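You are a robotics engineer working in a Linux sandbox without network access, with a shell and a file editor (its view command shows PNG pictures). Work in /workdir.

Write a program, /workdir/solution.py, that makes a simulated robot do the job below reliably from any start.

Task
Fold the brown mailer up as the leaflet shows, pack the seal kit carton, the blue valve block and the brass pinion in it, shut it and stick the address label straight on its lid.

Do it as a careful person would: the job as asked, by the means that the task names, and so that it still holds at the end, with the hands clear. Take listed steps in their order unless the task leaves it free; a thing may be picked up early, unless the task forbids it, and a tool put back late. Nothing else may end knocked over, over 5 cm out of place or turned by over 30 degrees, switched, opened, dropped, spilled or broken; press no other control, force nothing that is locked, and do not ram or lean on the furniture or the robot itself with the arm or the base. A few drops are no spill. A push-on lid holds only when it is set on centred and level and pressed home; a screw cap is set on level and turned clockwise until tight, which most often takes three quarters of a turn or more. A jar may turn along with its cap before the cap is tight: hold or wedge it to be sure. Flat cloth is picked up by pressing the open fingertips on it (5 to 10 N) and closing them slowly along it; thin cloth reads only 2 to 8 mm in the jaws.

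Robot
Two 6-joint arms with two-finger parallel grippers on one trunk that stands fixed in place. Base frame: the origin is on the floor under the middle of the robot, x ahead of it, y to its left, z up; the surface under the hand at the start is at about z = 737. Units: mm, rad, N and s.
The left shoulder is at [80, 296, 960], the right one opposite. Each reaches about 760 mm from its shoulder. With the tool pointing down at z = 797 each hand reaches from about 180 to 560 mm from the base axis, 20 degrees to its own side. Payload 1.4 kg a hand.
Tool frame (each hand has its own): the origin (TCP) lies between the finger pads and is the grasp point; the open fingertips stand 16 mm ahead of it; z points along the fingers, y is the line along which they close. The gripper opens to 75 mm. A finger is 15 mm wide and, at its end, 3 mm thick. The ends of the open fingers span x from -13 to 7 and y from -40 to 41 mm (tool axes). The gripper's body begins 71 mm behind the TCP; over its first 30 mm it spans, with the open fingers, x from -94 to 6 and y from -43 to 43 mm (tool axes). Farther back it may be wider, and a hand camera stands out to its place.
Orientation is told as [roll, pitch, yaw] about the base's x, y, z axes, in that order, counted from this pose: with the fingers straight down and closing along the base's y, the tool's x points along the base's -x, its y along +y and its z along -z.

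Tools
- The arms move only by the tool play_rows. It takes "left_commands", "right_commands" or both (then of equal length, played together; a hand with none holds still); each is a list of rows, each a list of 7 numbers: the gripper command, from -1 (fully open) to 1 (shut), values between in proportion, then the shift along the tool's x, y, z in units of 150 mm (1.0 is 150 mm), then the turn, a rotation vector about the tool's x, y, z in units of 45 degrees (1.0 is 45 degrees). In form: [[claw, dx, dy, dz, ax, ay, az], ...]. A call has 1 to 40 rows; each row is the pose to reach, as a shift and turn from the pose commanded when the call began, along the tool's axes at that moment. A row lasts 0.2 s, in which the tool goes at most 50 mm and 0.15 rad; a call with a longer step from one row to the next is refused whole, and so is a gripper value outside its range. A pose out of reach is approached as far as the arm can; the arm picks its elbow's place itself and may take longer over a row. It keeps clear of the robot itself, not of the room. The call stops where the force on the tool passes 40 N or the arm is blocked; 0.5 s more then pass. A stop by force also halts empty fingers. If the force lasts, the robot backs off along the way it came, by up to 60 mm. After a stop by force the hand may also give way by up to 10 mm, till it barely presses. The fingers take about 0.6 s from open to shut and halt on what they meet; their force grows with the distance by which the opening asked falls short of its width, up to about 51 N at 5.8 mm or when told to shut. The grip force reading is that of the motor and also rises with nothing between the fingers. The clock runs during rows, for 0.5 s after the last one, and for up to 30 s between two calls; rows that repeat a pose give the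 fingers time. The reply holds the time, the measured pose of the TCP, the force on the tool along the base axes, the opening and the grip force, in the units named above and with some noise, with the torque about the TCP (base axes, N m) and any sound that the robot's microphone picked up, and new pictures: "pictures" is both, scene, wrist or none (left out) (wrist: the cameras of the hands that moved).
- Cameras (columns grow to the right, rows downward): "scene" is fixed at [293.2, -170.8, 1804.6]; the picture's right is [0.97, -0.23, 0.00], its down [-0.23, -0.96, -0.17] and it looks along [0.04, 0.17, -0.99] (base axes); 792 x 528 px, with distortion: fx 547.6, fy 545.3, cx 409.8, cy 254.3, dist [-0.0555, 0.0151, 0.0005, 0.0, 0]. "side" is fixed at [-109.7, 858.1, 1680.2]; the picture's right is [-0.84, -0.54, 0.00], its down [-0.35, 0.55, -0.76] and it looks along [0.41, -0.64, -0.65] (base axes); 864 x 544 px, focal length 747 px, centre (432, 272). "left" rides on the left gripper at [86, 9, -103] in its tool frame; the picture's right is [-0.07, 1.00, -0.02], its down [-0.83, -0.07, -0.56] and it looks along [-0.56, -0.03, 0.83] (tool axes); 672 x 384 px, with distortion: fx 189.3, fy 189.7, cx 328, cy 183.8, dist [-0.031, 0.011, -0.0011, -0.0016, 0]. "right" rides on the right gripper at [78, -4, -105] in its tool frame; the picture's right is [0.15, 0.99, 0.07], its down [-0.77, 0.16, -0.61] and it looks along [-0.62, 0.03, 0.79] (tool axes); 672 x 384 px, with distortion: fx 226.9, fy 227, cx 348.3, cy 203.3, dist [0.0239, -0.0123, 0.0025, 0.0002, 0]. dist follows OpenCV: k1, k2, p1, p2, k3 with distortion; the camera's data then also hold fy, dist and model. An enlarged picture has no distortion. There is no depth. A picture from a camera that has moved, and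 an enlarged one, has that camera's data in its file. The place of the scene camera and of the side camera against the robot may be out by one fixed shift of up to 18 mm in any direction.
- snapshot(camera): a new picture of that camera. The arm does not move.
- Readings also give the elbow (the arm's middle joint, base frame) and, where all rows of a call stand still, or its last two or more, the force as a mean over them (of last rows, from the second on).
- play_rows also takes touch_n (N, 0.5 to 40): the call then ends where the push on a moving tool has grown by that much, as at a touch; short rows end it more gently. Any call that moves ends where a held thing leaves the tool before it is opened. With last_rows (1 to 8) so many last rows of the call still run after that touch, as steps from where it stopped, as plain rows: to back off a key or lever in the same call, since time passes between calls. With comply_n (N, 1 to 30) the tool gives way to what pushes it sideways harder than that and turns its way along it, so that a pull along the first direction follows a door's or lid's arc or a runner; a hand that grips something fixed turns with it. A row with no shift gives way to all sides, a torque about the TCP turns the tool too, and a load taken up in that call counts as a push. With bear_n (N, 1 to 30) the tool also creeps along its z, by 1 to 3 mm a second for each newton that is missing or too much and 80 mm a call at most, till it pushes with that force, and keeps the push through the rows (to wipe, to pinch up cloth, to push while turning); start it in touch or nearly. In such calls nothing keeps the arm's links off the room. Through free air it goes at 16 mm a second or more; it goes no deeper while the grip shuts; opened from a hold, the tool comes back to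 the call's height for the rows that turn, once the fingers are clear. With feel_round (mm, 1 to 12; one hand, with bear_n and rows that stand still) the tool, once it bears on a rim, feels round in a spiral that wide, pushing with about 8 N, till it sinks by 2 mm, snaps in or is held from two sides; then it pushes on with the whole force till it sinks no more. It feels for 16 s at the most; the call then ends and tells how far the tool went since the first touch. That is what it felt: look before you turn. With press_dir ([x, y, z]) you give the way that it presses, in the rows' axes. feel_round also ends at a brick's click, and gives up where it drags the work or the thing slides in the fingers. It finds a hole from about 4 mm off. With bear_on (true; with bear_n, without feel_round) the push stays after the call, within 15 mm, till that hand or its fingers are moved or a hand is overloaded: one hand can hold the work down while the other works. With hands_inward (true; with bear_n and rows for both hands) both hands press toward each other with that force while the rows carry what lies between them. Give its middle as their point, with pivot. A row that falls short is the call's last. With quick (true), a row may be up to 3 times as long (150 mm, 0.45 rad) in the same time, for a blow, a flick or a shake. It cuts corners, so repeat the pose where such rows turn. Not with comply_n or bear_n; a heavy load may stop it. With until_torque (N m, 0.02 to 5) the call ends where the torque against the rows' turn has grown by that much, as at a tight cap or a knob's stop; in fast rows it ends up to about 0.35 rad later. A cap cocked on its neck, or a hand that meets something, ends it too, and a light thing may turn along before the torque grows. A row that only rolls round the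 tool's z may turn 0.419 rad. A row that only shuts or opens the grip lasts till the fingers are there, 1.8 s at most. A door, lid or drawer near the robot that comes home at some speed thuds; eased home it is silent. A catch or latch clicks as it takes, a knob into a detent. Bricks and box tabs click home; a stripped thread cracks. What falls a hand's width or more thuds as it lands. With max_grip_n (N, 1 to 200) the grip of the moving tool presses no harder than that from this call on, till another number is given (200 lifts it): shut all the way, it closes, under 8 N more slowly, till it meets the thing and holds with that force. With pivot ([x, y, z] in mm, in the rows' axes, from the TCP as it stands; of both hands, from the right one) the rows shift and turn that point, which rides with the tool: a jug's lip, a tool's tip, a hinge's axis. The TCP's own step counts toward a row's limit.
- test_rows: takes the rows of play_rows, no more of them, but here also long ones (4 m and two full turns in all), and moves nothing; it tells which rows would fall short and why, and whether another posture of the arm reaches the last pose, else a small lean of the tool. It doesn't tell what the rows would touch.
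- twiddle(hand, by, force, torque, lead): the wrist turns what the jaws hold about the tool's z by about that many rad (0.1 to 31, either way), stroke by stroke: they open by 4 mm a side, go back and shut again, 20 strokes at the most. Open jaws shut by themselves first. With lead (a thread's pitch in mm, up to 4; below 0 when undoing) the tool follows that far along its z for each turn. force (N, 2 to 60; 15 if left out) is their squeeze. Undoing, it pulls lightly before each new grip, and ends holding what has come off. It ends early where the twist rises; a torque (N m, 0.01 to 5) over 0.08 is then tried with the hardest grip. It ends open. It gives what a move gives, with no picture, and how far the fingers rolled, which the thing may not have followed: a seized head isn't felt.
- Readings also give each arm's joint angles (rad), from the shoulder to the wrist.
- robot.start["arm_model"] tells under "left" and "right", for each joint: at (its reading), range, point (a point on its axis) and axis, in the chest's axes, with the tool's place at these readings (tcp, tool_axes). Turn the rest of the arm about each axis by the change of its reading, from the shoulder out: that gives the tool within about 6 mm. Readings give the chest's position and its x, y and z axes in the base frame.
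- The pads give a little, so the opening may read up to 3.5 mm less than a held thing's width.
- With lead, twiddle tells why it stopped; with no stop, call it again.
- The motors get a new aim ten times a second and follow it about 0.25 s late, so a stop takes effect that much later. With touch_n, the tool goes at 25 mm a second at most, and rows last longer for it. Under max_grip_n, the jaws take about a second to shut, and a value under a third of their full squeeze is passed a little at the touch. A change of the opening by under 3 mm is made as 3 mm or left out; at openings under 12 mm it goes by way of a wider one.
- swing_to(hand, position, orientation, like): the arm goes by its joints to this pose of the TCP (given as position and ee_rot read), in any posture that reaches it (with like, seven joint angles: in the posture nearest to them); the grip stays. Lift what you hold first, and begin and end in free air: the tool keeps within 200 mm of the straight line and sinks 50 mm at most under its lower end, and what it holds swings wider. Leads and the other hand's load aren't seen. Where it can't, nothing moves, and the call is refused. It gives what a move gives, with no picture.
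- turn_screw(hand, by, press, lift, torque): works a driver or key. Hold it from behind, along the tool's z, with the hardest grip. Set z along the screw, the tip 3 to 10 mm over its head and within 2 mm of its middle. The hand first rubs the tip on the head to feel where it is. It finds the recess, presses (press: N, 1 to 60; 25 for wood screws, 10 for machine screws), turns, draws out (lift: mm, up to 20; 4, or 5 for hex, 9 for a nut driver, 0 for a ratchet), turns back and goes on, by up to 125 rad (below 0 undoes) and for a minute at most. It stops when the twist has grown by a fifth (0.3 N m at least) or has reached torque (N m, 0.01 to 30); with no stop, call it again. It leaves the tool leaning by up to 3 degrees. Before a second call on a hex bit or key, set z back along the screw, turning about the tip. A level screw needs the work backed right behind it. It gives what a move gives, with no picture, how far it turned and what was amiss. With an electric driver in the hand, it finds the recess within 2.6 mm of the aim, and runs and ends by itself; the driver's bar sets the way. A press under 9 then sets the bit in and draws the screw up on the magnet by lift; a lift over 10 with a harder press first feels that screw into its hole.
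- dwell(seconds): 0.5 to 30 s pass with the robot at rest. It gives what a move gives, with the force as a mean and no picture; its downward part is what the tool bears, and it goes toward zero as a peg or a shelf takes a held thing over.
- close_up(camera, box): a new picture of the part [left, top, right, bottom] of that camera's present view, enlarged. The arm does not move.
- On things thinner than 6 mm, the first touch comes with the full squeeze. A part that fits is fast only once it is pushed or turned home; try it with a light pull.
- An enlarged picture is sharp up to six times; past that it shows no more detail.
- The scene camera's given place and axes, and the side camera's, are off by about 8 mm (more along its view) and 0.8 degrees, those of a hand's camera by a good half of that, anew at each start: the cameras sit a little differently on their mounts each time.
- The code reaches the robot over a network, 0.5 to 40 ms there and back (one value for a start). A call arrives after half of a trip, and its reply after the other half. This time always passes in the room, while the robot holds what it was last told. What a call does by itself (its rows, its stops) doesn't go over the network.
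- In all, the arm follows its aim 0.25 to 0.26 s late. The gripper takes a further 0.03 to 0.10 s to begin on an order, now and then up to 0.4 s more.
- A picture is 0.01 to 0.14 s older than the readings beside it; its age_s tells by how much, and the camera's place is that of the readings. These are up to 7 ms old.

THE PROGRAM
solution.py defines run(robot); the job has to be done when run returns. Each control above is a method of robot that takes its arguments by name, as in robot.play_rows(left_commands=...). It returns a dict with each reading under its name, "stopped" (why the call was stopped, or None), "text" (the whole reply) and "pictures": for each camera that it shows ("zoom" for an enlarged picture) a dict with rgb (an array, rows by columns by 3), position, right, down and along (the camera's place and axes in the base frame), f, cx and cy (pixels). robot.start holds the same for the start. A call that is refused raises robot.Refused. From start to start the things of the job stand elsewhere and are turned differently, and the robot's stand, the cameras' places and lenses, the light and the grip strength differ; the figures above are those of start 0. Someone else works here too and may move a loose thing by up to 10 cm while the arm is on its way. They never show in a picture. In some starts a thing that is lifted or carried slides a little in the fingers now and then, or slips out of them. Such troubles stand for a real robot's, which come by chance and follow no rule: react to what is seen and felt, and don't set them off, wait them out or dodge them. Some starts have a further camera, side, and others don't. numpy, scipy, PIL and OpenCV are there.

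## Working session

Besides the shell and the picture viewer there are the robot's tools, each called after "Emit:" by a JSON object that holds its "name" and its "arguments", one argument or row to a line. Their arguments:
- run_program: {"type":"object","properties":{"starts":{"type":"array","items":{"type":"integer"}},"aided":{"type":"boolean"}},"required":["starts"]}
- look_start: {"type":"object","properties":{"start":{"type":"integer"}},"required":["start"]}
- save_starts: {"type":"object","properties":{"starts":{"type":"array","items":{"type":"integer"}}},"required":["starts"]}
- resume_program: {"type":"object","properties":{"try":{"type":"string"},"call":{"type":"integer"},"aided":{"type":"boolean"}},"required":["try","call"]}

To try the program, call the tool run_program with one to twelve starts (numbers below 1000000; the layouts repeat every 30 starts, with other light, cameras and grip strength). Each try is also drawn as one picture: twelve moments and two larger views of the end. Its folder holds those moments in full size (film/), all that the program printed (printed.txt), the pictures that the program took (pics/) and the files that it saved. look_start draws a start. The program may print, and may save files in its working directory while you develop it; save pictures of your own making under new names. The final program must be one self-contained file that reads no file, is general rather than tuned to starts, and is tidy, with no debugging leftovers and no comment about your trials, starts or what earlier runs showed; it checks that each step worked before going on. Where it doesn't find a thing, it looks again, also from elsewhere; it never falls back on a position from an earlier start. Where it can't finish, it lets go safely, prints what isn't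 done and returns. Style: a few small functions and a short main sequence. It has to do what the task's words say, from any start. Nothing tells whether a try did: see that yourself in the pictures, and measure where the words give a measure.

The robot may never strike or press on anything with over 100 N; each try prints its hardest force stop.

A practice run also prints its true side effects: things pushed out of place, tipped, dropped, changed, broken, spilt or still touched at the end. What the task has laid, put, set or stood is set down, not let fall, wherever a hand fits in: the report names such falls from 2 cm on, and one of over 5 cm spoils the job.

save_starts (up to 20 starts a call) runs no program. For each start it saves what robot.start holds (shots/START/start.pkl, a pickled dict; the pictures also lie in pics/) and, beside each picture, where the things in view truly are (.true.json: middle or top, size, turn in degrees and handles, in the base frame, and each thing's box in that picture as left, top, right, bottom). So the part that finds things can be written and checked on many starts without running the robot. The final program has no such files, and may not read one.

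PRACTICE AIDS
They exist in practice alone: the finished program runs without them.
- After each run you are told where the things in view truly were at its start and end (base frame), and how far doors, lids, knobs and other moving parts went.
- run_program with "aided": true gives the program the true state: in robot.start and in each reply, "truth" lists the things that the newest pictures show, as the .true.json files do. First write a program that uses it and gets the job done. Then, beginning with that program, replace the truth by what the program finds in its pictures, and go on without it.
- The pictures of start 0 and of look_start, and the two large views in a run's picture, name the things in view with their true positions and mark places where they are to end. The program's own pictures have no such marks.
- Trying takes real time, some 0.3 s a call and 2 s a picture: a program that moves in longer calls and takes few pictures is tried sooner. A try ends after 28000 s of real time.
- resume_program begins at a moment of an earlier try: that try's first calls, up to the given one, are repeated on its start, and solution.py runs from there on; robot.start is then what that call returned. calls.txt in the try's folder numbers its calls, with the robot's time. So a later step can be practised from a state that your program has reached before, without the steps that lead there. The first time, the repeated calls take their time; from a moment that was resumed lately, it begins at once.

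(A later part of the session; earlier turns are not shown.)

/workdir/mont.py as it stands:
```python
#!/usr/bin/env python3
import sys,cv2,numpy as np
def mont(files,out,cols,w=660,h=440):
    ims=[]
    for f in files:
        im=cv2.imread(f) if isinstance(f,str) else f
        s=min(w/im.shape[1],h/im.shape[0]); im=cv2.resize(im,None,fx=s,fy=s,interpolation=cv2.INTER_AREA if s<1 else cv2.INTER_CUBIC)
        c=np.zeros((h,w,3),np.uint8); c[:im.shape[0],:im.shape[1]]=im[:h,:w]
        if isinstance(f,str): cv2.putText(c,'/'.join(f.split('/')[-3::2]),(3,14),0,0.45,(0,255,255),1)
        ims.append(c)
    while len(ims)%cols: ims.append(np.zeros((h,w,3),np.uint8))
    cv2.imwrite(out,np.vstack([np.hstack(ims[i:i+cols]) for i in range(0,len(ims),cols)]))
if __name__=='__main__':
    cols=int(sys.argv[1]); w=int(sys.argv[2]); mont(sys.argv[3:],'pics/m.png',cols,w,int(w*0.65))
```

```bash
cd /workdir && cat src/kin.py src/model.py src/vision.py
```

```text
import re
from contextlib import suppress
from copy import deepcopy
from functools import partial

import cv2
import numpy as np
from scipy import ndimage
from scipy.spatial import cKDTree
from scipy.spatial.transform import Rotation

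X, Y, Z = np.eye(3)
LEVEL = X + Y


class Failed(Exception):
    """A step could not be done."""


# ---------------------------------------------------------------- geometry

def vec(*a):
    return np.array(a, float)


def unit(v):
    return np.asarray(v) / np.linalg.norm(v, axis=-1, keepdims=True)


def dot(a, b):
    return (a * b).sum(-1)


def spin(degrees):
    """The matrix of a rotation vector given in degrees."""
    return cv2.Rodrigues(np.radians(degrees))[0]


def toward(a, b, degrees):
    """The direction that lies so many degrees from a toward b."""
    return a * np.cos(np.radians(degrees)) + b * np.sin(np.radians(degrees))


def attitude(pointing, camera_side):
    """Tool axes with the fingers along `pointing` and the hand camera toward `camera_side`."""
    z = unit(pointing)
    y = unit(np.cross(z, camera_side))
    return np.column_stack([np.cross(y, z), y, z])


# ---------------------------------------------------------------- arms

DOWN = attitude(-Z, -X)
TIP = vec(-2, 0, 16)
STIFFNESS = vec(1400, 1400, 1400, 175, 175, 175)  # N mm for each degree
CHEST = vec(0, 0, 800), 0, (153, 425, 61)  # a block: its middle, heading and half sizes
BODY = [CHEST] + [(vec(60, y, 900), 0, (45, 45, 100)) for y in (300, -300)]
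JOINT_RANGE = np.array([[-148, 173], [-88, 118], [24, 175], [-88, 88], [-88, 88], [-118, 118]])


def leaning(ahead, inward):
    """Tool axes with the camera toward the robot and the fingers pointing down, ahead and inward by these degrees."""
    return spin(-inward * X) @ spin(-ahead * Y) @ DOWN


def shoulder(sign):
    return vec(60, 300 * sign, 960)


def joints(sign, p, R):
    """Joint angles in degrees that put the fingertips at these poses; sign is 1 for the left arm, -1 for the right."""
    wrist, (x, y, z) = p - R @ (TIP + (44, 0, 166.3)) - shoulder(sign), np.moveaxis(R, -1, 0)
    out = unit(wrist * LEVEL)
    across, pitch = out @ spin(-90 * Z), np.arctan2(-z @ Z, dot(z, out))
    r, h = dot(wrist, out) - 20 - 74 * np.cos(pitch), wrist @ Z + 74 * np.sin(pitch)
    upper, fore, d = 264, np.hypot(245, 60), np.clip(np.hypot(r, h), 20, 516.2)
    lift = np.arctan2(r, h) - np.arccos((upper ** 2 + d ** 2 - fore ** 2) / (2 * upper * d))
    elbow = np.pi - np.arccos((upper ** 2 + fore ** 2 - d ** 2) / (2 * upper * fore)) + np.arctan2(60, 245)
    return np.degrees([np.arctan2(out @ Y, out @ X), lift, elbow, pitch - lift - elbow + np.pi / 2,
                       np.arcsin(dot(z, across)), np.arctan2(dot(x, across), dot(y, across))]).T


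def chain(sign, q):
    """A point on each joint's axis, and the axes."""
    pan = spin(q[0] * Z)
    upper, fore, wrist = (pan @ spin(a * Y) for a in np.cumsum(q[1:4]) - (0, 90, 90))
    links = [shoulder(sign), pan @ (20, 0, 0), upper @ (0, 0, 264), fore @ (245, 0, 60), wrist @ (74, 0, 0), 0 * X]
    return np.cumsum(links, axis=0), np.array([Z, pan @ Y, pan @ Y, pan @ Y, wrist @ Z, wrist @ spin(q[4] * Z) @ X])


def bent(sign, p, R, bends):
    """Where a pose of the fingertips gets to when the joints turn on by `bends`."""
    points, axes = chain(sign, joints(sign, p, R))
    for point, axis, bend in zip(points[::-1], axes[::-1], bends[::-1]):
        turn = spin(axis * bend)
        p, R = point + turn @ (p - point), turn @ R
    return p, R


def leeway(sign, p, R):
    """Degrees that the joints have left at these poses; below zero a pose is out of reach."""
    q = joints(sign, p, R)
    stretch = 257 - 258 * np.cos(np.radians(q[..., 2] / 2 - 7))
    return np.minimum(np.minimum(q - JOINT_RANGE[:, 0], JOINT_RANGE[:, 1] - q).min(-1), stretch)


def skin(gap):
    """Points on a hand and its camera, from the fingertips and in the hand's axes."""
    half = [(x, gap / 2 + y, -d) for d, y, xs in ((0, 2, (-6, 6)), (36, 10, (-38, 8)), (72, 26, (-92, -43, 8))) for x in xs]
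    half += [(8, 44, -105), (-94, 44, -105), (108, 12, -138), (96, 12, -122), (94, 12, -153), (-12, 30, -200), (-72, 30, -200)]
    return np.vstack([half, np.multiply(half, (1, -1, 1))])


def outside(points, middle, heading, half):
    """How far the nearest of the points is from an upright block."""
    return (abs((points - middle) @ spin(heading * Z)) - half).max(-1).min(-1)


def room(blocks, sign, p, R, gap):
    """The leeway of the joints or, where that is less, half of the mm that the hand has to spare beside the blocks."""
    points = p[..., None, :] + skin(gap) @ np.swapaxes(R, -1, -2)
    return np.min([leeway(sign, p, R)] + [outside(points, *block) / 2 - 5 for block in blocks], axis=0)


# ---------------------------------------------------------------- the mailer

def blank():
    """The panels of the flat blank: name -> (parent, the way it lies from its crease, crease, outline).
    x runs from the middle of the floor toward the lid, y to the left."""
    def across(*half):
        return np.array(half + tuple((x, -y) for x, y in half[::-1]))

    def along(*half):
        return np.array(half + tuple((-x, y) for x, y in half[::-1]))

    panels = {"floor": (None, X, 0, across((-66.5, 108.3), (66.5, 108.3))),
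              "front": ("floor", -X, 66.5, across((-138.4, 105), (-66.5, 105))),
              "back": ("floor", X, 66.5, across((66.5, 105), (139.4, 105))),
              "lid": ("back", X, 139.4, across((139.4, 97), (268.5, 97))),
              "tuck": ("lid", X, 268.5, across((268.5, 92.3), (315.6, 92.3), (329.7, 85.8), (335.6, 72.5)))}
    ear = np.array([(69.5, 105), (69.5, 166.6), (120.8, 166.6), (134.3, 141.5), (136.7, 105)])
    wing = np.array([(141.5, 97), (146.6, 114.9), (157, 130.4), (175.8, 147), (196.7, 160.3), (239.6, 160.3), (262, 97)])
    for side, s in ("left", 1), ("right", -1):
        panels[side + " front ear"] = "front", s * Y, 105, ear * (-1, s)
        panels[side + " back ear"] = "back", s * Y, 105, ear * (1, s)
        panels[side + " wing"] = "lid", s * Y, 97, wing * (1, s)
        panels[side + " outer"] = "floor", s * Y, 108.3, along((67.4, 108.3), (67.4, 181.3)) * (1, s)
        panels[side + " top"] = side + " outer", s * Y, 181.3, along((63.6, 181.3), (63.4, 188)) * (1, s)
        panels[side + " inner"] = side + " top", s * Y, 188, along((63.4, 188), (60.5, 258.4)) * (1, s)
    return panels


PANELS = blank()


class Mailer:
    """Where the mailer lies (x, y, the table's height, heading) and how far each crease is folded."""
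    thickness = 2

    def __init__(self, *pose):
        self.pose = vec(*pose)
        self.fold = {name: np.zeros(1) for name in PANELS}

    @property
    def R(self):
        return spin(self.pose[3] * Z)

    def __call__(self, *p):
        """From the mailer's axes to the robot's."""
        return self.pose[:3] + np.squeeze(p) @ self.R.T

    def local(self, p):
        return (p - self.pose[:3]) @ self.R

    def placed(self, sign, p, R, gap=None, force=0 * X, *rest):
        """Takes a waypoint from the mailer's axes, with y counted toward the hand's own side, to the robot's."""
        mirror = vec(1, sign, 1)
        axes = self.R * mirror
        return (None if p is None else self(p * mirror), None if R is None else axes @ R * mirror, gap, axes @ force, *rest)

    def folded(self, degrees, *names):
        for name in names:
            self.fold[name][:] = degrees

    def frames(self):
        """For each panel the axes and the origin that carry it from the flat blank to its place."""
        frames = {None: (self.R, self(0, 0, 1.5))}
        for name, (parent, out, crease, _) in PANELS.items():
            R, origin = frames[parent]
            turned = R @ spin(vec(out[1], -out[0], 0) * self.fold[name])
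            frames[name] = turned, origin + (R - turned) @ out * crease
        return frames

    def faces(self):
        """Each panel's corners and normal."""
        frames = self.frames()
        return [(frames[name][1] + panel[3] @ frames[name][0].T[:2], frames[name][0][:, 2]) for name, panel in PANELS.items()]

    def pattern(self):
        faces = [(self.local(corners), CARD) for corners, _ in self.faces()]
        return np.median([corners[:, 2].max() for corners, _ in faces]), 8, faces

    @staticmethod
    def edges(brown, light):
        """How much each point along some outward lines of pixels looks like the card's edge."""
        card = brown[:, :-12] > np.nanpercentile(np.append(brown[:, 0], 0.4), 65) - 0.15
        return (brown[:, 4:-8] - brown[:, 8:-4]) * card * (light[:, 12:] > 0.45 * light[:, :-12])


class Label:
    """Where the label lies: its middle, and the heading of its long side."""
    thickness = 0

    def __init__(self, *pose):
        self.pose = vec(*pose)
        self.camera_side = None  # of the hand that is to take it: 1 for left, -1 for right

    def faces(self):
        return [(self.pose[:3] + oblong(-48, 48, -32, 32, 0) @ spin(self.pose[3] * Z).T, Z)]

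    @staticmethod
    def edges(brown, light):
        return np.log(light[:, 4:-8] / light[:, 8:-4])


def oblong(x0, x1, y0, y1, z):
    return vec((x0, y0, z), (x1, y0, z), (x1, y1, z), (x0, y1, z))


def covered(faces, eye, points):
    """Which rays from the eye through these points meet one of the faces."""
    hit = np.zeros(len(points), bool)
    for corners, normal in faces:
        depth = (corners[0] - eye) @ normal / ((points - eye) @ normal + 1e-9)
        inward = np.cross(normal, np.roll(corners, -1, 0) - corners)
        sides = (eye + (points - eye) * depth[:, None]) @ inward.T - (corners * inward).sum(1)
        hit |= (depth > 0) & ((sides >= 0).all(1) | (sides <= 0).all(1))
    return hit


def rim(box):
    """Points along the mailer's outline as seen from above, and the directions out of it."""
    weights, _, _, out = silhouette(box.faces(), box(1e4 * Z), 0)
    return (weights @ np.vstack([corners for corners, _ in box.faces()]))[::4], out[::4]


def silhouette(faces, eye, thickness):
    """Points of the faces' edges that stand against the background, as weights of the corners;
    also the shift from the middle of the card to its skin, and the directions along and out of the edges."""
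    corners = np.vstack([c for c, _ in faces])
    rows, first, pick = [], 0, np.eye(len(corners))
    for face, normal in faces:
        for i in range(len(face)):
            a, b = first + i, first + (i + 1) % len(face)
            edge = corners[b] - corners[a]
            out = unit(np.cross(edge, corners[a] - eye))
            out *= np.sign(out @ (corners[a] - face.mean(0)))
            rest = normal * np.sign(normal @ out) * thickness / 2, unit(edge), out
            for k in np.linspace(0, 1, int(np.linalg.norm(edge) / 4) + 2)[1:-1]:
                rows.append((pick[a] * (1 - k) + pick[b] * k, *rest))
        first += len(face)
    weights, skin, along, out = map(np.array, zip(*rows))
    points = weights @ corners
    free = ~covered(faces, eye, points + out) & ~covered(faces, eye, points + 4 * out)
    return weights[free], skin[free], along[free], out[free]


# ---------------------------------------------------------------- seeing

ARM_SPREAD = vec(1, 1, 1, 3, 3, 3, 10, 5, 3, 0.8, 0.8, 4, 4, 4, 0.3, 0.3, 0.3)
SCENE_SPREAD = vec(25, 25, 15, 0.6, 0.6, 0.6)


class View:
    """A picture. Its camera's place is put right by `error`, which may get better known later."""

    def __init__(self, picture, error, hand=None):
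        self.data, self.error, self.hand, self.reading = picture, error, hand, hand and hand.reading
        self.rgb = cv2.GaussianBlur(picture["rgb"].astype("f"), (0, 0), 0.8)
        self.light = self.rgb.mean(2)
        self.brown = (self.rgb[..., 0] - self.rgb[..., 2]) / (self.light + 20)

    def camera(self):
        eye, axes = self.data["position"], np.column_stack([self.data[k] for k in ("right", "down", "along")])
        if not self.hand:
            return eye + self.error[:3], spin(self.error[3:]) @ axes
        (p0, R0), (p, R) = self.reading, self.hand.true(*self.reading)
        return p + R @ ((eye - p0) @ R0 + self.error[11:14]), R @ spin(self.error[14:]) @ R0.T @ axes

    def pixels(self, points):
        (eye, axes), lens = self.camera(), self.data
        d = (points - eye) @ axes
        x, y = np.moveaxis(d[..., :2] / np.maximum(d[..., 2:], 1), -1, 0).clip(-9, 9)
        r, (k1, k2, p1, p2, k3) = np.minimum(x * x + y * y, 6), lens.get("dist", np.zeros(5))
        bulge = 1 + r * (k1 + r * (k2 + r * k3))
        return np.stack([lens["cx"] + lens["f"] * (x * bulge + 2 * p1 * x * y + p2 * (r + 2 * x * x)),
                         lens["cy"] + lens.get("fy", lens["f"]) * (y * bulge + p1 * (r + 2 * y * y) + 2 * p2 * x * y)], -1)


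def sample(image, pixels):
    return cv2.remap(image, pixels.astype("f"), None, cv2.INTER_LINEAR, borderValue=(np.nan,) * 3)


def match_edges(view, thing, reach):
    """Pairs the thing's silhouette with the edges that the picture shows within `reach` pixels of it.
    Returns a function of the thing's corners that tells by how many pixels each pair misses."""
    faces = thing.faces()
    weights, skin, along, out = silhouette(faces, view.camera()[0], thing.thickness)
    points = weights @ np.vstack([c for c, _ in faces]) + skin
    here, ahead, outside = view.pixels(np.array([points, points + along, points + out]))
    normal = unit((ahead - here)[:, ::-1] * (1, -1) + 1e-9)
    normal *= np.sign((normal * (outside - here)).sum(1))[:, None]
    offsets = np.arange(-reach - 3, reach + 3.1, 0.5)
    lines = here[:, None] + offsets[:, None] * normal[:, None]
    step = np.nan_to_num(thing.edges(sample(view.brown, lines), sample(view.light, lines)))
    found = step.max(1) > 0.07
    goal = (here * normal).sum(1) + offsets[6:-6][step.argmax(1)]
    return lambda corners: ((view.pixels(weights @ corners + skin) * normal).sum(1) - goal)[found]


def match_fingertips(views):
    """The same for a hand's open fingertips: they are what stays dark in all of its pictures."""
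    view, light = views[0], np.max([v.light for v in views], axis=0)

    def tips(back=0):
        p, R = view.hand.true(*view.reading)
        return view.pixels(p + np.array([(6, 39, -back), (6, -39, -back)]) @ R.T)

    seen = []
    for tip, root in zip(tips(), tips(20)):
        near = tip + np.moveaxis(np.mgrid[-22:22:0.25, -22:22:0.25], 0, -1)
        patch = sample(light, near)
        dark = near[patch < np.percentile(patch, (3, 50)).mean()]
        ahead = dark @ unit(tip - root)
        seen.append(dark[ahead > ahead.max() - 2].mean(0))
    return lambda corners: np.tile((tips() - seen).ravel(), 100)


def align(views, thing, unknowns, reach=24, also=()):
    """Tunes the unknowns, given as (array, spread), until the thing's silhouette fits the pictures.
    Returns how many points of it lie on an edge in the end."""
    spread = np.concatenate([np.broadcast_to(s, len(a)) for a, s in unknowns])
    start = np.concatenate([a for a, _ in unknowns])

    def misses(change):
        values = iter(start + change * spread)
        for array, _ in unknowns:
            array[:] = [next(values) for _ in array]
        corners = np.vstack([c for c, _ in thing.faces()])
        return np.concatenate([match(corners) for match in matches])

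    change, nudges = np.zeros(len(start)), np.eye(len(start))
    for width in np.geomspace(reach, 3, 7).round():
        matches = [match_edges(view, thing, width) for view in views] + list(also)
        miss = misses(change)
        slope = np.column_stack([misses(change + 0.01 * nudge) - miss for nudge in nudges]) / 0.01
        step = 0 * change
        for _ in range(6):
            weighted = slope.T / (1 + ((miss + slope @ step) * 4 / width) ** 2) / (10 * width)
            step = -np.linalg.solve(weighted @ slope + nudges, weighted @ miss + change)
        change += step
        miss = misses(change)
    return (abs(miss) < 1.5).sum()


def rough_shift(views, box):
    """By how much the mailer has to be shifted to have the most card inside its outline and the least outside."""
    (points, out), shifts = rim(box), ground(0 * X, 160, 160, 5).reshape(-1, 1, 3)
    card = [[sample(view.brown, view.pixels(points + shifts + k * out)) for k in (-24, -8, 8, 24)] for view in views]
    return shifts[np.nansum(np.einsum("vksp,k->svp", card, (1, 1, -1, -1)), axis=(1, 2)).argmax(), 0]


def solid(outline, height, sides, top):
    return [(oblong(*outline, height * k), colour) for k, colour in ((0, sides), (0.5, sides), (1, top))]


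# How the things look on a table that is GREY: height, mm for each pixel, and coloured faces.
GREY, CARD = vec(150, 150, 150), vec(190, 155, 110)
CIRCLE = np.array([toward(X, Y, a) for a in range(0, 360, 20)])
PATTERNS = {
    "label": (75, 4, solid((-24, 94, -60, 60), 75, (40, 40, 40), (70, 70, 70)) + [(oblong(-48, 48, -32, 32, 75), (185, 185, 182))]),
    "carton": (16, 2.5, solid((-35, 35, -23, 23), 16, (105, 103, 98), (190, 190, 185)) + [(oblong(-35, 35, 6, 23, 16), (85, 150, 105))]),
    "block": (16, 2.5, solid((-33, 33, -16, 16), 16, (20, 55, 125), (30, 85, 170))),
    "pinion": (16, 2.5, [(17 * CIRCLE, (85, 72, 50)), (17 * CIRCLE + 16 * Z, (130, 110, 75))])}


def ground(middle, length, width, step):
    """A level grid of points around `middle`."""
    return middle + np.moveaxis(np.mgrid[-length / 2:length / 2:step, -width / 2:width / 2:step, :1][..., 0], 0, -1)


def table_colour(view, grid):
    pixels = view.pixels(grid)
    brown = sample(view.brown, pixels)
    return np.nanmedian(sample(view.rgb, pixels)[brown < np.nanpercentile(brown, 30) + 0.15], axis=0)


def contrast(rgb, table):
    """How colours differ from the table's: lighter, warmer, greener, and in all. Great differences level off at 1."""
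    shades = np.nan_to_num(np.log((rgb + 15) / (table + 15)), nan=-1) @ vec((0.3, 0.3, 0.3), (1, 0, -1), (-1, 2, -1)).T
    size = np.linalg.norm(shades, axis=-1, keepdims=True)
    return (np.dstack([shades, size]) / np.hypot(size, 0.3)).astype("f")


def spot(view, pattern, middle, length, width, turns=range(0, 360, 12), under=GREY):
    """Seeks a thing on a part of the table. Returns how well it matches (1 at best), its place and its heading."""
    height, coarse, faces = pattern
    for step in coarse, coarse / 2.5:
        eye = view.camera()[0] - middle
        r = int((max(np.linalg.norm(corners[:, :2], axis=1).max() for corners, _ in faces) + 6 * coarse) / step)
        grid, found = ground(middle + height * Z, length + 2 * r * step, width + 2 * r * step, step), []
        seen = contrast(sample(view.rgb, view.pixels(grid)), table_colour(view, grid[::2, ::2]))
        for angle in turns:
            drawn = np.tile(under, (2 * r + 1, 2 * r + 1, 1))
            for corners, colour in faces:
                rays = corners @ spin(angle * Z).T - eye
                outline = (eye + rays * (height - eye[2]) / rays[:, 2:])[:, 1::-1] / step + r
                cv2.fillPoly(drawn, [np.int32(outline * 16)], tuple(colour), shift=4)
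            ideal = contrast(drawn, under)
            near = ndimage.distance_transform_edt(ideal[..., 3] == 0) * step < 5.5 * coarse
            match = (2 * cv2.matchTemplate(seen, ideal, cv2.TM_CCORR)
                     - cv2.matchTemplate((seen ** 2).sum(2), near.astype("f"), cv2.TM_CCORR)) / (ideal ** 2).sum()
            found.append((match.max(), grid[r:-r, r:-r].reshape(-1, 3)[match.argmax()] - height * Z, angle))
        score, middle, heading = max(found, key=lambda f: f[0])
        length, width, turns = 6 * coarse, 6 * coarse, heading + np.arange(-8, 9)
    return score, middle, (heading + 180) % 360 - 180
```

```bash
cd /workdir && ./lg 086_start25 rollL rollR 200 | head -40; ls runs/086_start25 | head -60; cat runs/086_start25/calls.txt | tail -n 130 | head -40 | cut -c1-200
```

```text
#### 086_start25
== rollL call 263
 loc k20 0.91 [386. -40. 11.] err [-0.5 0.5 -0.5] F=84 LFE=85 LBE=86 RFE=85 RBE=87
[pinch] 438 l=(105,106,41 e -0,0,-1 w2 F-0.2,0,-6.4 N6) LBE=88
[46] 440 l=(64,105,53 e 2,1,3 w2 F0.4,0.6,-5.0 N7) BW=45
[pinch] 446 r=(66,-107,57 e -0,1,-2 w2 F-0.2,0,-6.6 N12)
[ahead] 448 l=(57,106,53 e 9,-0,3 w2 F3.1,0,-8.2 N9) r=(58,-108,57 e 8,1,-2 w2 F0.1,0,-6.5 N8) box=402,-37,743,12,0 BW=43 RBE=89
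[91] 454 l=(-38,229,161 e -2,1,-1 w30 F-0.2,0.0,-0.1 N2) r=(23,-107,39 e 5,0,0 w2 F4.5,-0.4,-10.3 N11) box=408,-36,743,13,0 BW=88
[tip] 454 r=(10,-115,24 e 18,4,15 w0 F1.8,0.6,-5.8 N3) box=398,-50,748,15,3 BW=28 RBE=84 RFE=94 ROW=3
[edge] 460 l=(3,220,11 e -3,15,-4 w50 F-0.3,-3.4,-1.7 N4) r=(6,-103,23 e 22,-7,16 w0 F2.1,3.3,-5.7 N4) box=394,-48,750,15,4 BW=26 FW=86 RFE=98
[lift] 461 l=(7,191,83 e -7,11,-2 w50 F-0.8,-2.0,0.8 N6) r=(6,-105,22 e 22,-5,17 w0 F2.6,2.4,-6.0 N6) box=396,-50,749,14,3 LBE=86 LIW=11 LOW=17 LWT=12
[tip] 462 l=(6,188,84 e -6,13,-3 w50 F-0.5,-1.4,0.5 N3) r=(7,-112,21 e 21,5,18 w0 F1.4,-0.6,-4.5 N10) box=395,-50,743,14,0 LIW=9 LOW=27 LWT=10 RFE=94 ROW=1
[level] 468 l=(10,57,76 e 0,1,2 w0 F-0.5,0.4,-1.2 N3) box=392,-49,743,15,0 LIW=11 LOW=82 LWT=91
[in] 473 l=(28,86,29 e -3,11,-7 w28 F1.0,0.8,-4.3 N4) r=(5,-111,20 e 23,5,19 w0 F2.0,-0.3,-4.8 N4) box=394,-50,743,13,0 LBE=89 LIW=60 LOW=89 LWT=98
[sq] 475 l=(27,101,32 e 1,4,4 w9 F-1.2,1.1,3.1 N4) box=393,-44,743,14,0 LFE=90 LIW=110 LWT=70 RFE=89
[22] 478 l=(30,102,28 e -2,3,-8 w9 F4.1,-0.4,-15.3 N18) LIW=100 LWT=80 heard: click, click
 loc k21 0.50 [414. -38. 12.] err [8.4 2.6 -0.2] F=88 B=90 L=1 RFE=85 RBE=87
 loc k22 0.49 [414. -38. 12.] err [8.4 2.5 -0.2] F=88 B=90 L=1 RFE=85 RBE=87
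 loc k23 0.47 [414. -38. 12.] err [8.5 2.5 -0.2] F=88 B=90 L=1 RFE=85 RBE=87
RETRY Failed('the mailer is not to be seen as it should be') carry_out:1608 check_folds:632 locate:628
[exc] 491 l=(-293,645,215 e -0,1,0 w30 F0.2,0.0,0.3 N2) r=(-506,-414,215 e -1,1,1 w30 F-0.2,0.3,0.5 N3) box=401,-40,772,12,26 RFE=87

 loc k24 0.49 [399. -44. 12.] err [-6.7 -3.1 0.3] F=84 LFE=85 LBE=86 RFE=85 RBE=85
 loc k25 0.49 [399. -44. 12.] err [-6.8 -3.6 0.4] F=84 LFE=85 LBE=85 RFE=85 RBE=85
 loc k26 0.49 [399. -44. 12.] err [-6.8 -3.6 0.4] F=84 LFE=85 LBE=85 RFE=85 RBE=85
RETRY Failed('the mailer is not to be seen as it should be') carry_out:1602 locate:628
[exc] 491 

 loc k27 0.50 [399. -44. 12.] err [-6.7 -3.1 0.3] F=84 LFE=85 LBE=86 RFE=85 RBE=85
 loc k28 0.48 [399. -45. 12.] err [-6.8 -3.8 0.4] F=84 LFE=85 LBE=85 RFE=85 RBE=85
 loc k29 0.49 [399. -45. 12.] err [-6.8 -3.7 0.4] F=84 LFE=85 LBE=85 RFE=85 RBE=85
EXC Failed('the mailer is not to be seen as it should be') carry_out:1602 locate:628
[exc] 491 

calls.txt
ck_bearL.pkl
ck_bearR.pkl
ck_bend.pkl
ck_earL.pkl
ck_earR.pkl
ck_front.pkl
ck_layout.pkl
ck_rollL.pkl
ck_setup.pkl
ck_survey.pkl
film
film.png
k01.pkl
k02.pkl
k03.pkl
k04.pkl
k05.pkl
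k06.pkl
k07.pkl
k08.pkl
k09.pkl
k10.pkl
k11.pkl
k12.pkl
k13.pkl
k14.pkl
k15.pkl
k16.pkl
k17.pkl
k18.pkl
k19.pkl
k20.pkl
k21.pkl
k22.pkl
k23.pkl
k24.pkl
k25.pkl
k26.pkl
k27.pkl
k28.pkl
k29.pkl
log.txt
pics
printed.txt
s01.jpg
s02.jpg
s03.jpg
s04.jpg
s05.jpg
s06.jpg
s07.jpg
s08.jpg
s09.jpg
s10.jpg
s11.jpg
s12.jpg
s13.jpg
solution.py
179 283.2 s close_up
180 284.7 s swing_to
181 285.6 s play_rows
182 288.4 s play_rows
183 289.6 s swing_to
184 290.7 s play_rows
185 293.4 s play_rows
186 294.5 s play_rows
187 296.1 s play_rows
188 297.4 s play_rows
189 298.7 s play_rows
190 300.0 s play_rows
191 301.4 s play_rows
192 302.8 s play_rows
193 303.9 s play_rows
194 304.7 s play_rows
195 305.4 s play_rows
196 309.1 s play_rows
197 313.7 s play_rows
198 317.6 s play_rows
199 317.6 s close_up
200 317.9 s close_up
201 319.2 s swing_to
202 323.3 s play_rows
203 324.5 s swing_to
204 326.6 s play_rows
205 327.7 s play_rows
206 328.6 s play_rows
207 329.6 s play_rows
208 330.5 s play_rows
209 331.4 s play_rows
210 332.3 s play_rows
211 333.1 s play_rows
212 340.4 s play_rows
213 346.0 s play_rows
214 346.0 s close_up
215 346.3 s close_up
216 347.6 s swing_to
217 352.1 s play_rows
218 353.4 s swing_to
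```

```bash
cd /workdir; grep -h -A3 '^\[91\]' runs/08*/log.txt | grep -E '^\[(91|tip)' | cut -c1-170 | head -70
```

```text
[91] 466 l=(-40,229,160 e -0,1,-0 w30 F-0.1,-0.3,0.2 N2) r=(27,-107,37 e 1,1,1 w2 F0.5,0.0,-5.7 N8) BW=90
[tip] 467 r=(26,-111,37 e 2,1,2 w2 F-0.5,0.3,-5.6 N7) box=391,76,748,-4,5 ROW=5
[91] 500 l=(-42,230,157 e 2,0,3 w30 F-0.8,0.2,1.4 N2) r=(27,-106,38 e 1,-0,1 w2 F1.9,-0.0,-7.0 N10) BW=88
[tip] 501 r=(27,-111,37 e 1,1,2 w2 F-0.4,0.5,-5.9 N7) box=398,-3,748,-4,5 BW=90 ROW=5
[91] 504 l=(-41,229,159 e 1,1,1 w30 F-0.5,-0.1,0.8 N3) r=(21,-107,39 e 7,1,0 w2 F4.0,1.0,-8.1 N9) box=360,130,737,-4,0 BW=88
[tip] 504 r=(20,-111,38 e 8,0,1 w2 F3.6,1.6,-8.9 N9) box=360,130,745,-4,4 ROW=4
[91] 515 l=(-43,230,158 e 3,-0,2 w30 F-0.3,0.1,0.6 N1) r=(24,-106,39 e 4,0,0 w2 F2.7,0.6,-8.2 N11) BW=88
[tip] 516 r=(24,-111,38 e 4,0,1 w2 F2.5,1.4,-8.4 N11) box=413,19,747,0,4 ROW=4
[91] 426 l=(-42,230,159 e 2,0,1 w30 F-0.4,0.1,0.3 N2) r=(23,-107,39 e 5,1,0 w2 F3.1,0.2,-8.7 N9) box=397,18,747,-9,0 BW=88
[tip] 426 r=(23,-110,38 e 5,-0,1 w2 F2.4,0.9,-8.6 N10) box=399,18,756,-9,5 ROW=4
[91] 442 l=(-41,229,158 e 1,1,2 w30 F-1.1,0.3,1.8 N2) r=(26,-108,39 e 1,2,-0 w2 F1.9,0.2,-7.1 N7) BW=88
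[tip] 443 r=(26,-112,38 e 2,1,1 w2 F1.9,1.0,-7.7 N10) box=399,36,750,-3,5 ROW=5
[91] 454 l=(-38,229,161 e -2,1,-1 w30 F-0.2,0.0,-0.1 N2) r=(23,-107,39 e 5,0,0 w2 F4.5,-0.4,-10.3 N11) box=408,-36,743,13,0 BW=88
[tip] 454 r=(10,-115,24 e 18,4,15 w0 F1.8,0.6,-5.8 N3) box=398,-50,748,15,3 BW=28 RBE=84 RFE=94 ROW=3
[91] 591 l=(-40,229,156 e 0,1,4 w30 F-1.9,0.6,3.2 N2) r=(24,-106,39 e 3,-1,-0 w2 F3.1,0.3,-8.7 N7) BW=88
[tip] 592 r=(25,-111,38 e 3,0,1 w2 F2.2,1.3,-8.6 N7) box=409,20,745,0,4 ROW=4
[91] 452 l=(-39,229,161 e -1,1,-1 w30 F-0.1,-0.3,-0.2 N2) r=(23,-107,37 e 5,1,2 w2 F4.6,0.2,-8.3 N9) box=410,-13,750,13,0 BW=88
[tip] 452 r=(22,-111,37 e 6,0,2 w2 F3.5,1.2,-8.4 N8) box=410,-14,758,13,4 ROW=4
[91] 492 l=(-42,229,159 e 2,1,1 w30 F-0.1,0.0,0.3 N3) r=(21,-108,39 e 7,1,-1 w2 F3.4,0.1,-8.7 N9) box=365,113,736,-4,0 BW=88
[tip] 492 r=(20,-110,38 e 8,-0,1 w2 F2.8,0.9,-9.4 N10) box=365,112,744,-4,4 ROW=4
[91] 470 l=(-42,231,157 e 2,-1,3 w30 F-1.0,0.3,1.8 N3) r=(26,-108,39 e 2,1,-0 w2 F2.2,-0.1,-8.0 N8) BW=88
[tip] 471 r=(26,-112,38 e 2,2,1 w2 F0.5,0.8,-7.4 N10) box=385,-8,753,-1,4 BW=90 ROW=4
[91] 440 l=(-41,231,159 e 1,-1,1 w30 F-0.5,0.2,0.9 N3) r=(35,-108,43 e -7,2,-4 w2 F-1.5,-0.1,-5.9 N7) box=346,144,741,-7,0 BW=91
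[tip] 441 r=(34,-112,42 e -7,1,-3 w2 F-1.6,0.5,-6.4 N5) box=346,143,751,-7,5 ROW=5
```

```bash
cd /workdir && ./mont.py 3 520 runs/086_start25/s0[2-7].jpg; grep -l 'left the tool' runs/0[78]*/log.txt | head -30; grep -h -B1 -A1 'left the tool' runs/0[78]*/log.txt | cut -c1-200 | head -40
```

```text
runs/073_start65/log.txt
runs/074_start76/log.txt
runs/075_start62/log.txt
[grip] 486 l=(121,330,6 e 0,0,-1 w47 F0.2,0.0,-0.5 N1)
stop stopped in row 1 (left hand): the held thing left the tool; 
[down] 491 l=(-0,199,31 e 0,1,-1 w0 F-0.0,0.1,-0.5 N3) r=(-38,-230,171 e -2,-1,-1 w30 F-0.3,0.0,0.2 N1) carton=116,329,8,5,0
--
[sq] 482 l=(55,83,64 e -27,22,-32 w33 F4.3,1.3,-10.0 N12) LIW=109
NOTE 9 16 stopped in row 9 (left hand): the held thing left the tool; the commanded pose is now the measured one
[tip] 488 l=(-38,228,172 e -2,2,-2 w29 F-0.1,0.1,-0.2 N3) r=(29,-116,39 e -1,5,-0 w2 F0.7,1.8,-7.3 N8) box=378,47,755,-4,3 FW=75 LBE=87 LIW=61 LOW=52 LWT=24 ROW=3
--
[level] 500 l=(-1,62,68 e 11,-3,10 w0 F-0.3,0.1,1.0 N4) box=359,59,751,4,1
NOTE 23 23 stopped in row 23 (left hand): the held thing left the tool; the commanded pose is now the measured one
[in] 507 l=(16,103,16 e 9,-6,6 w28 F0.6,-0.3,-1.7 N2) r=(32,-114,39 e -4,8,-0 w2 F-1.4,0.7,-4.8 N8) box=374,40,749,0,0 LBE=64 LFE=88 LIW=48 LOW=5 LWT=19 ROW=0
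--
[level] 478 l=(10,51,82 e -0,8,-3 w0 F0.7,0.5,-3.2 N3) box=371,-5,745,-11,0 LBE=90 LFE=90 LOW=90 LWT=75 RBE=93 RFE=93
NOTE 23 23 stopped in row 23 (left hand): the held thing left the tool; the commanded pose is now the measured one
[in] 485 l=(25,95,23 e 0,2,-1 w28 F0.7,0.3,-3.0 N3) r=(27,-113,37 e 1,7,1 w2 F-0.4,0.1,-5.8 N6) box=394,-4,745,-21,0 LIW=74 LWT=89 RBE=84 RFE=83
```

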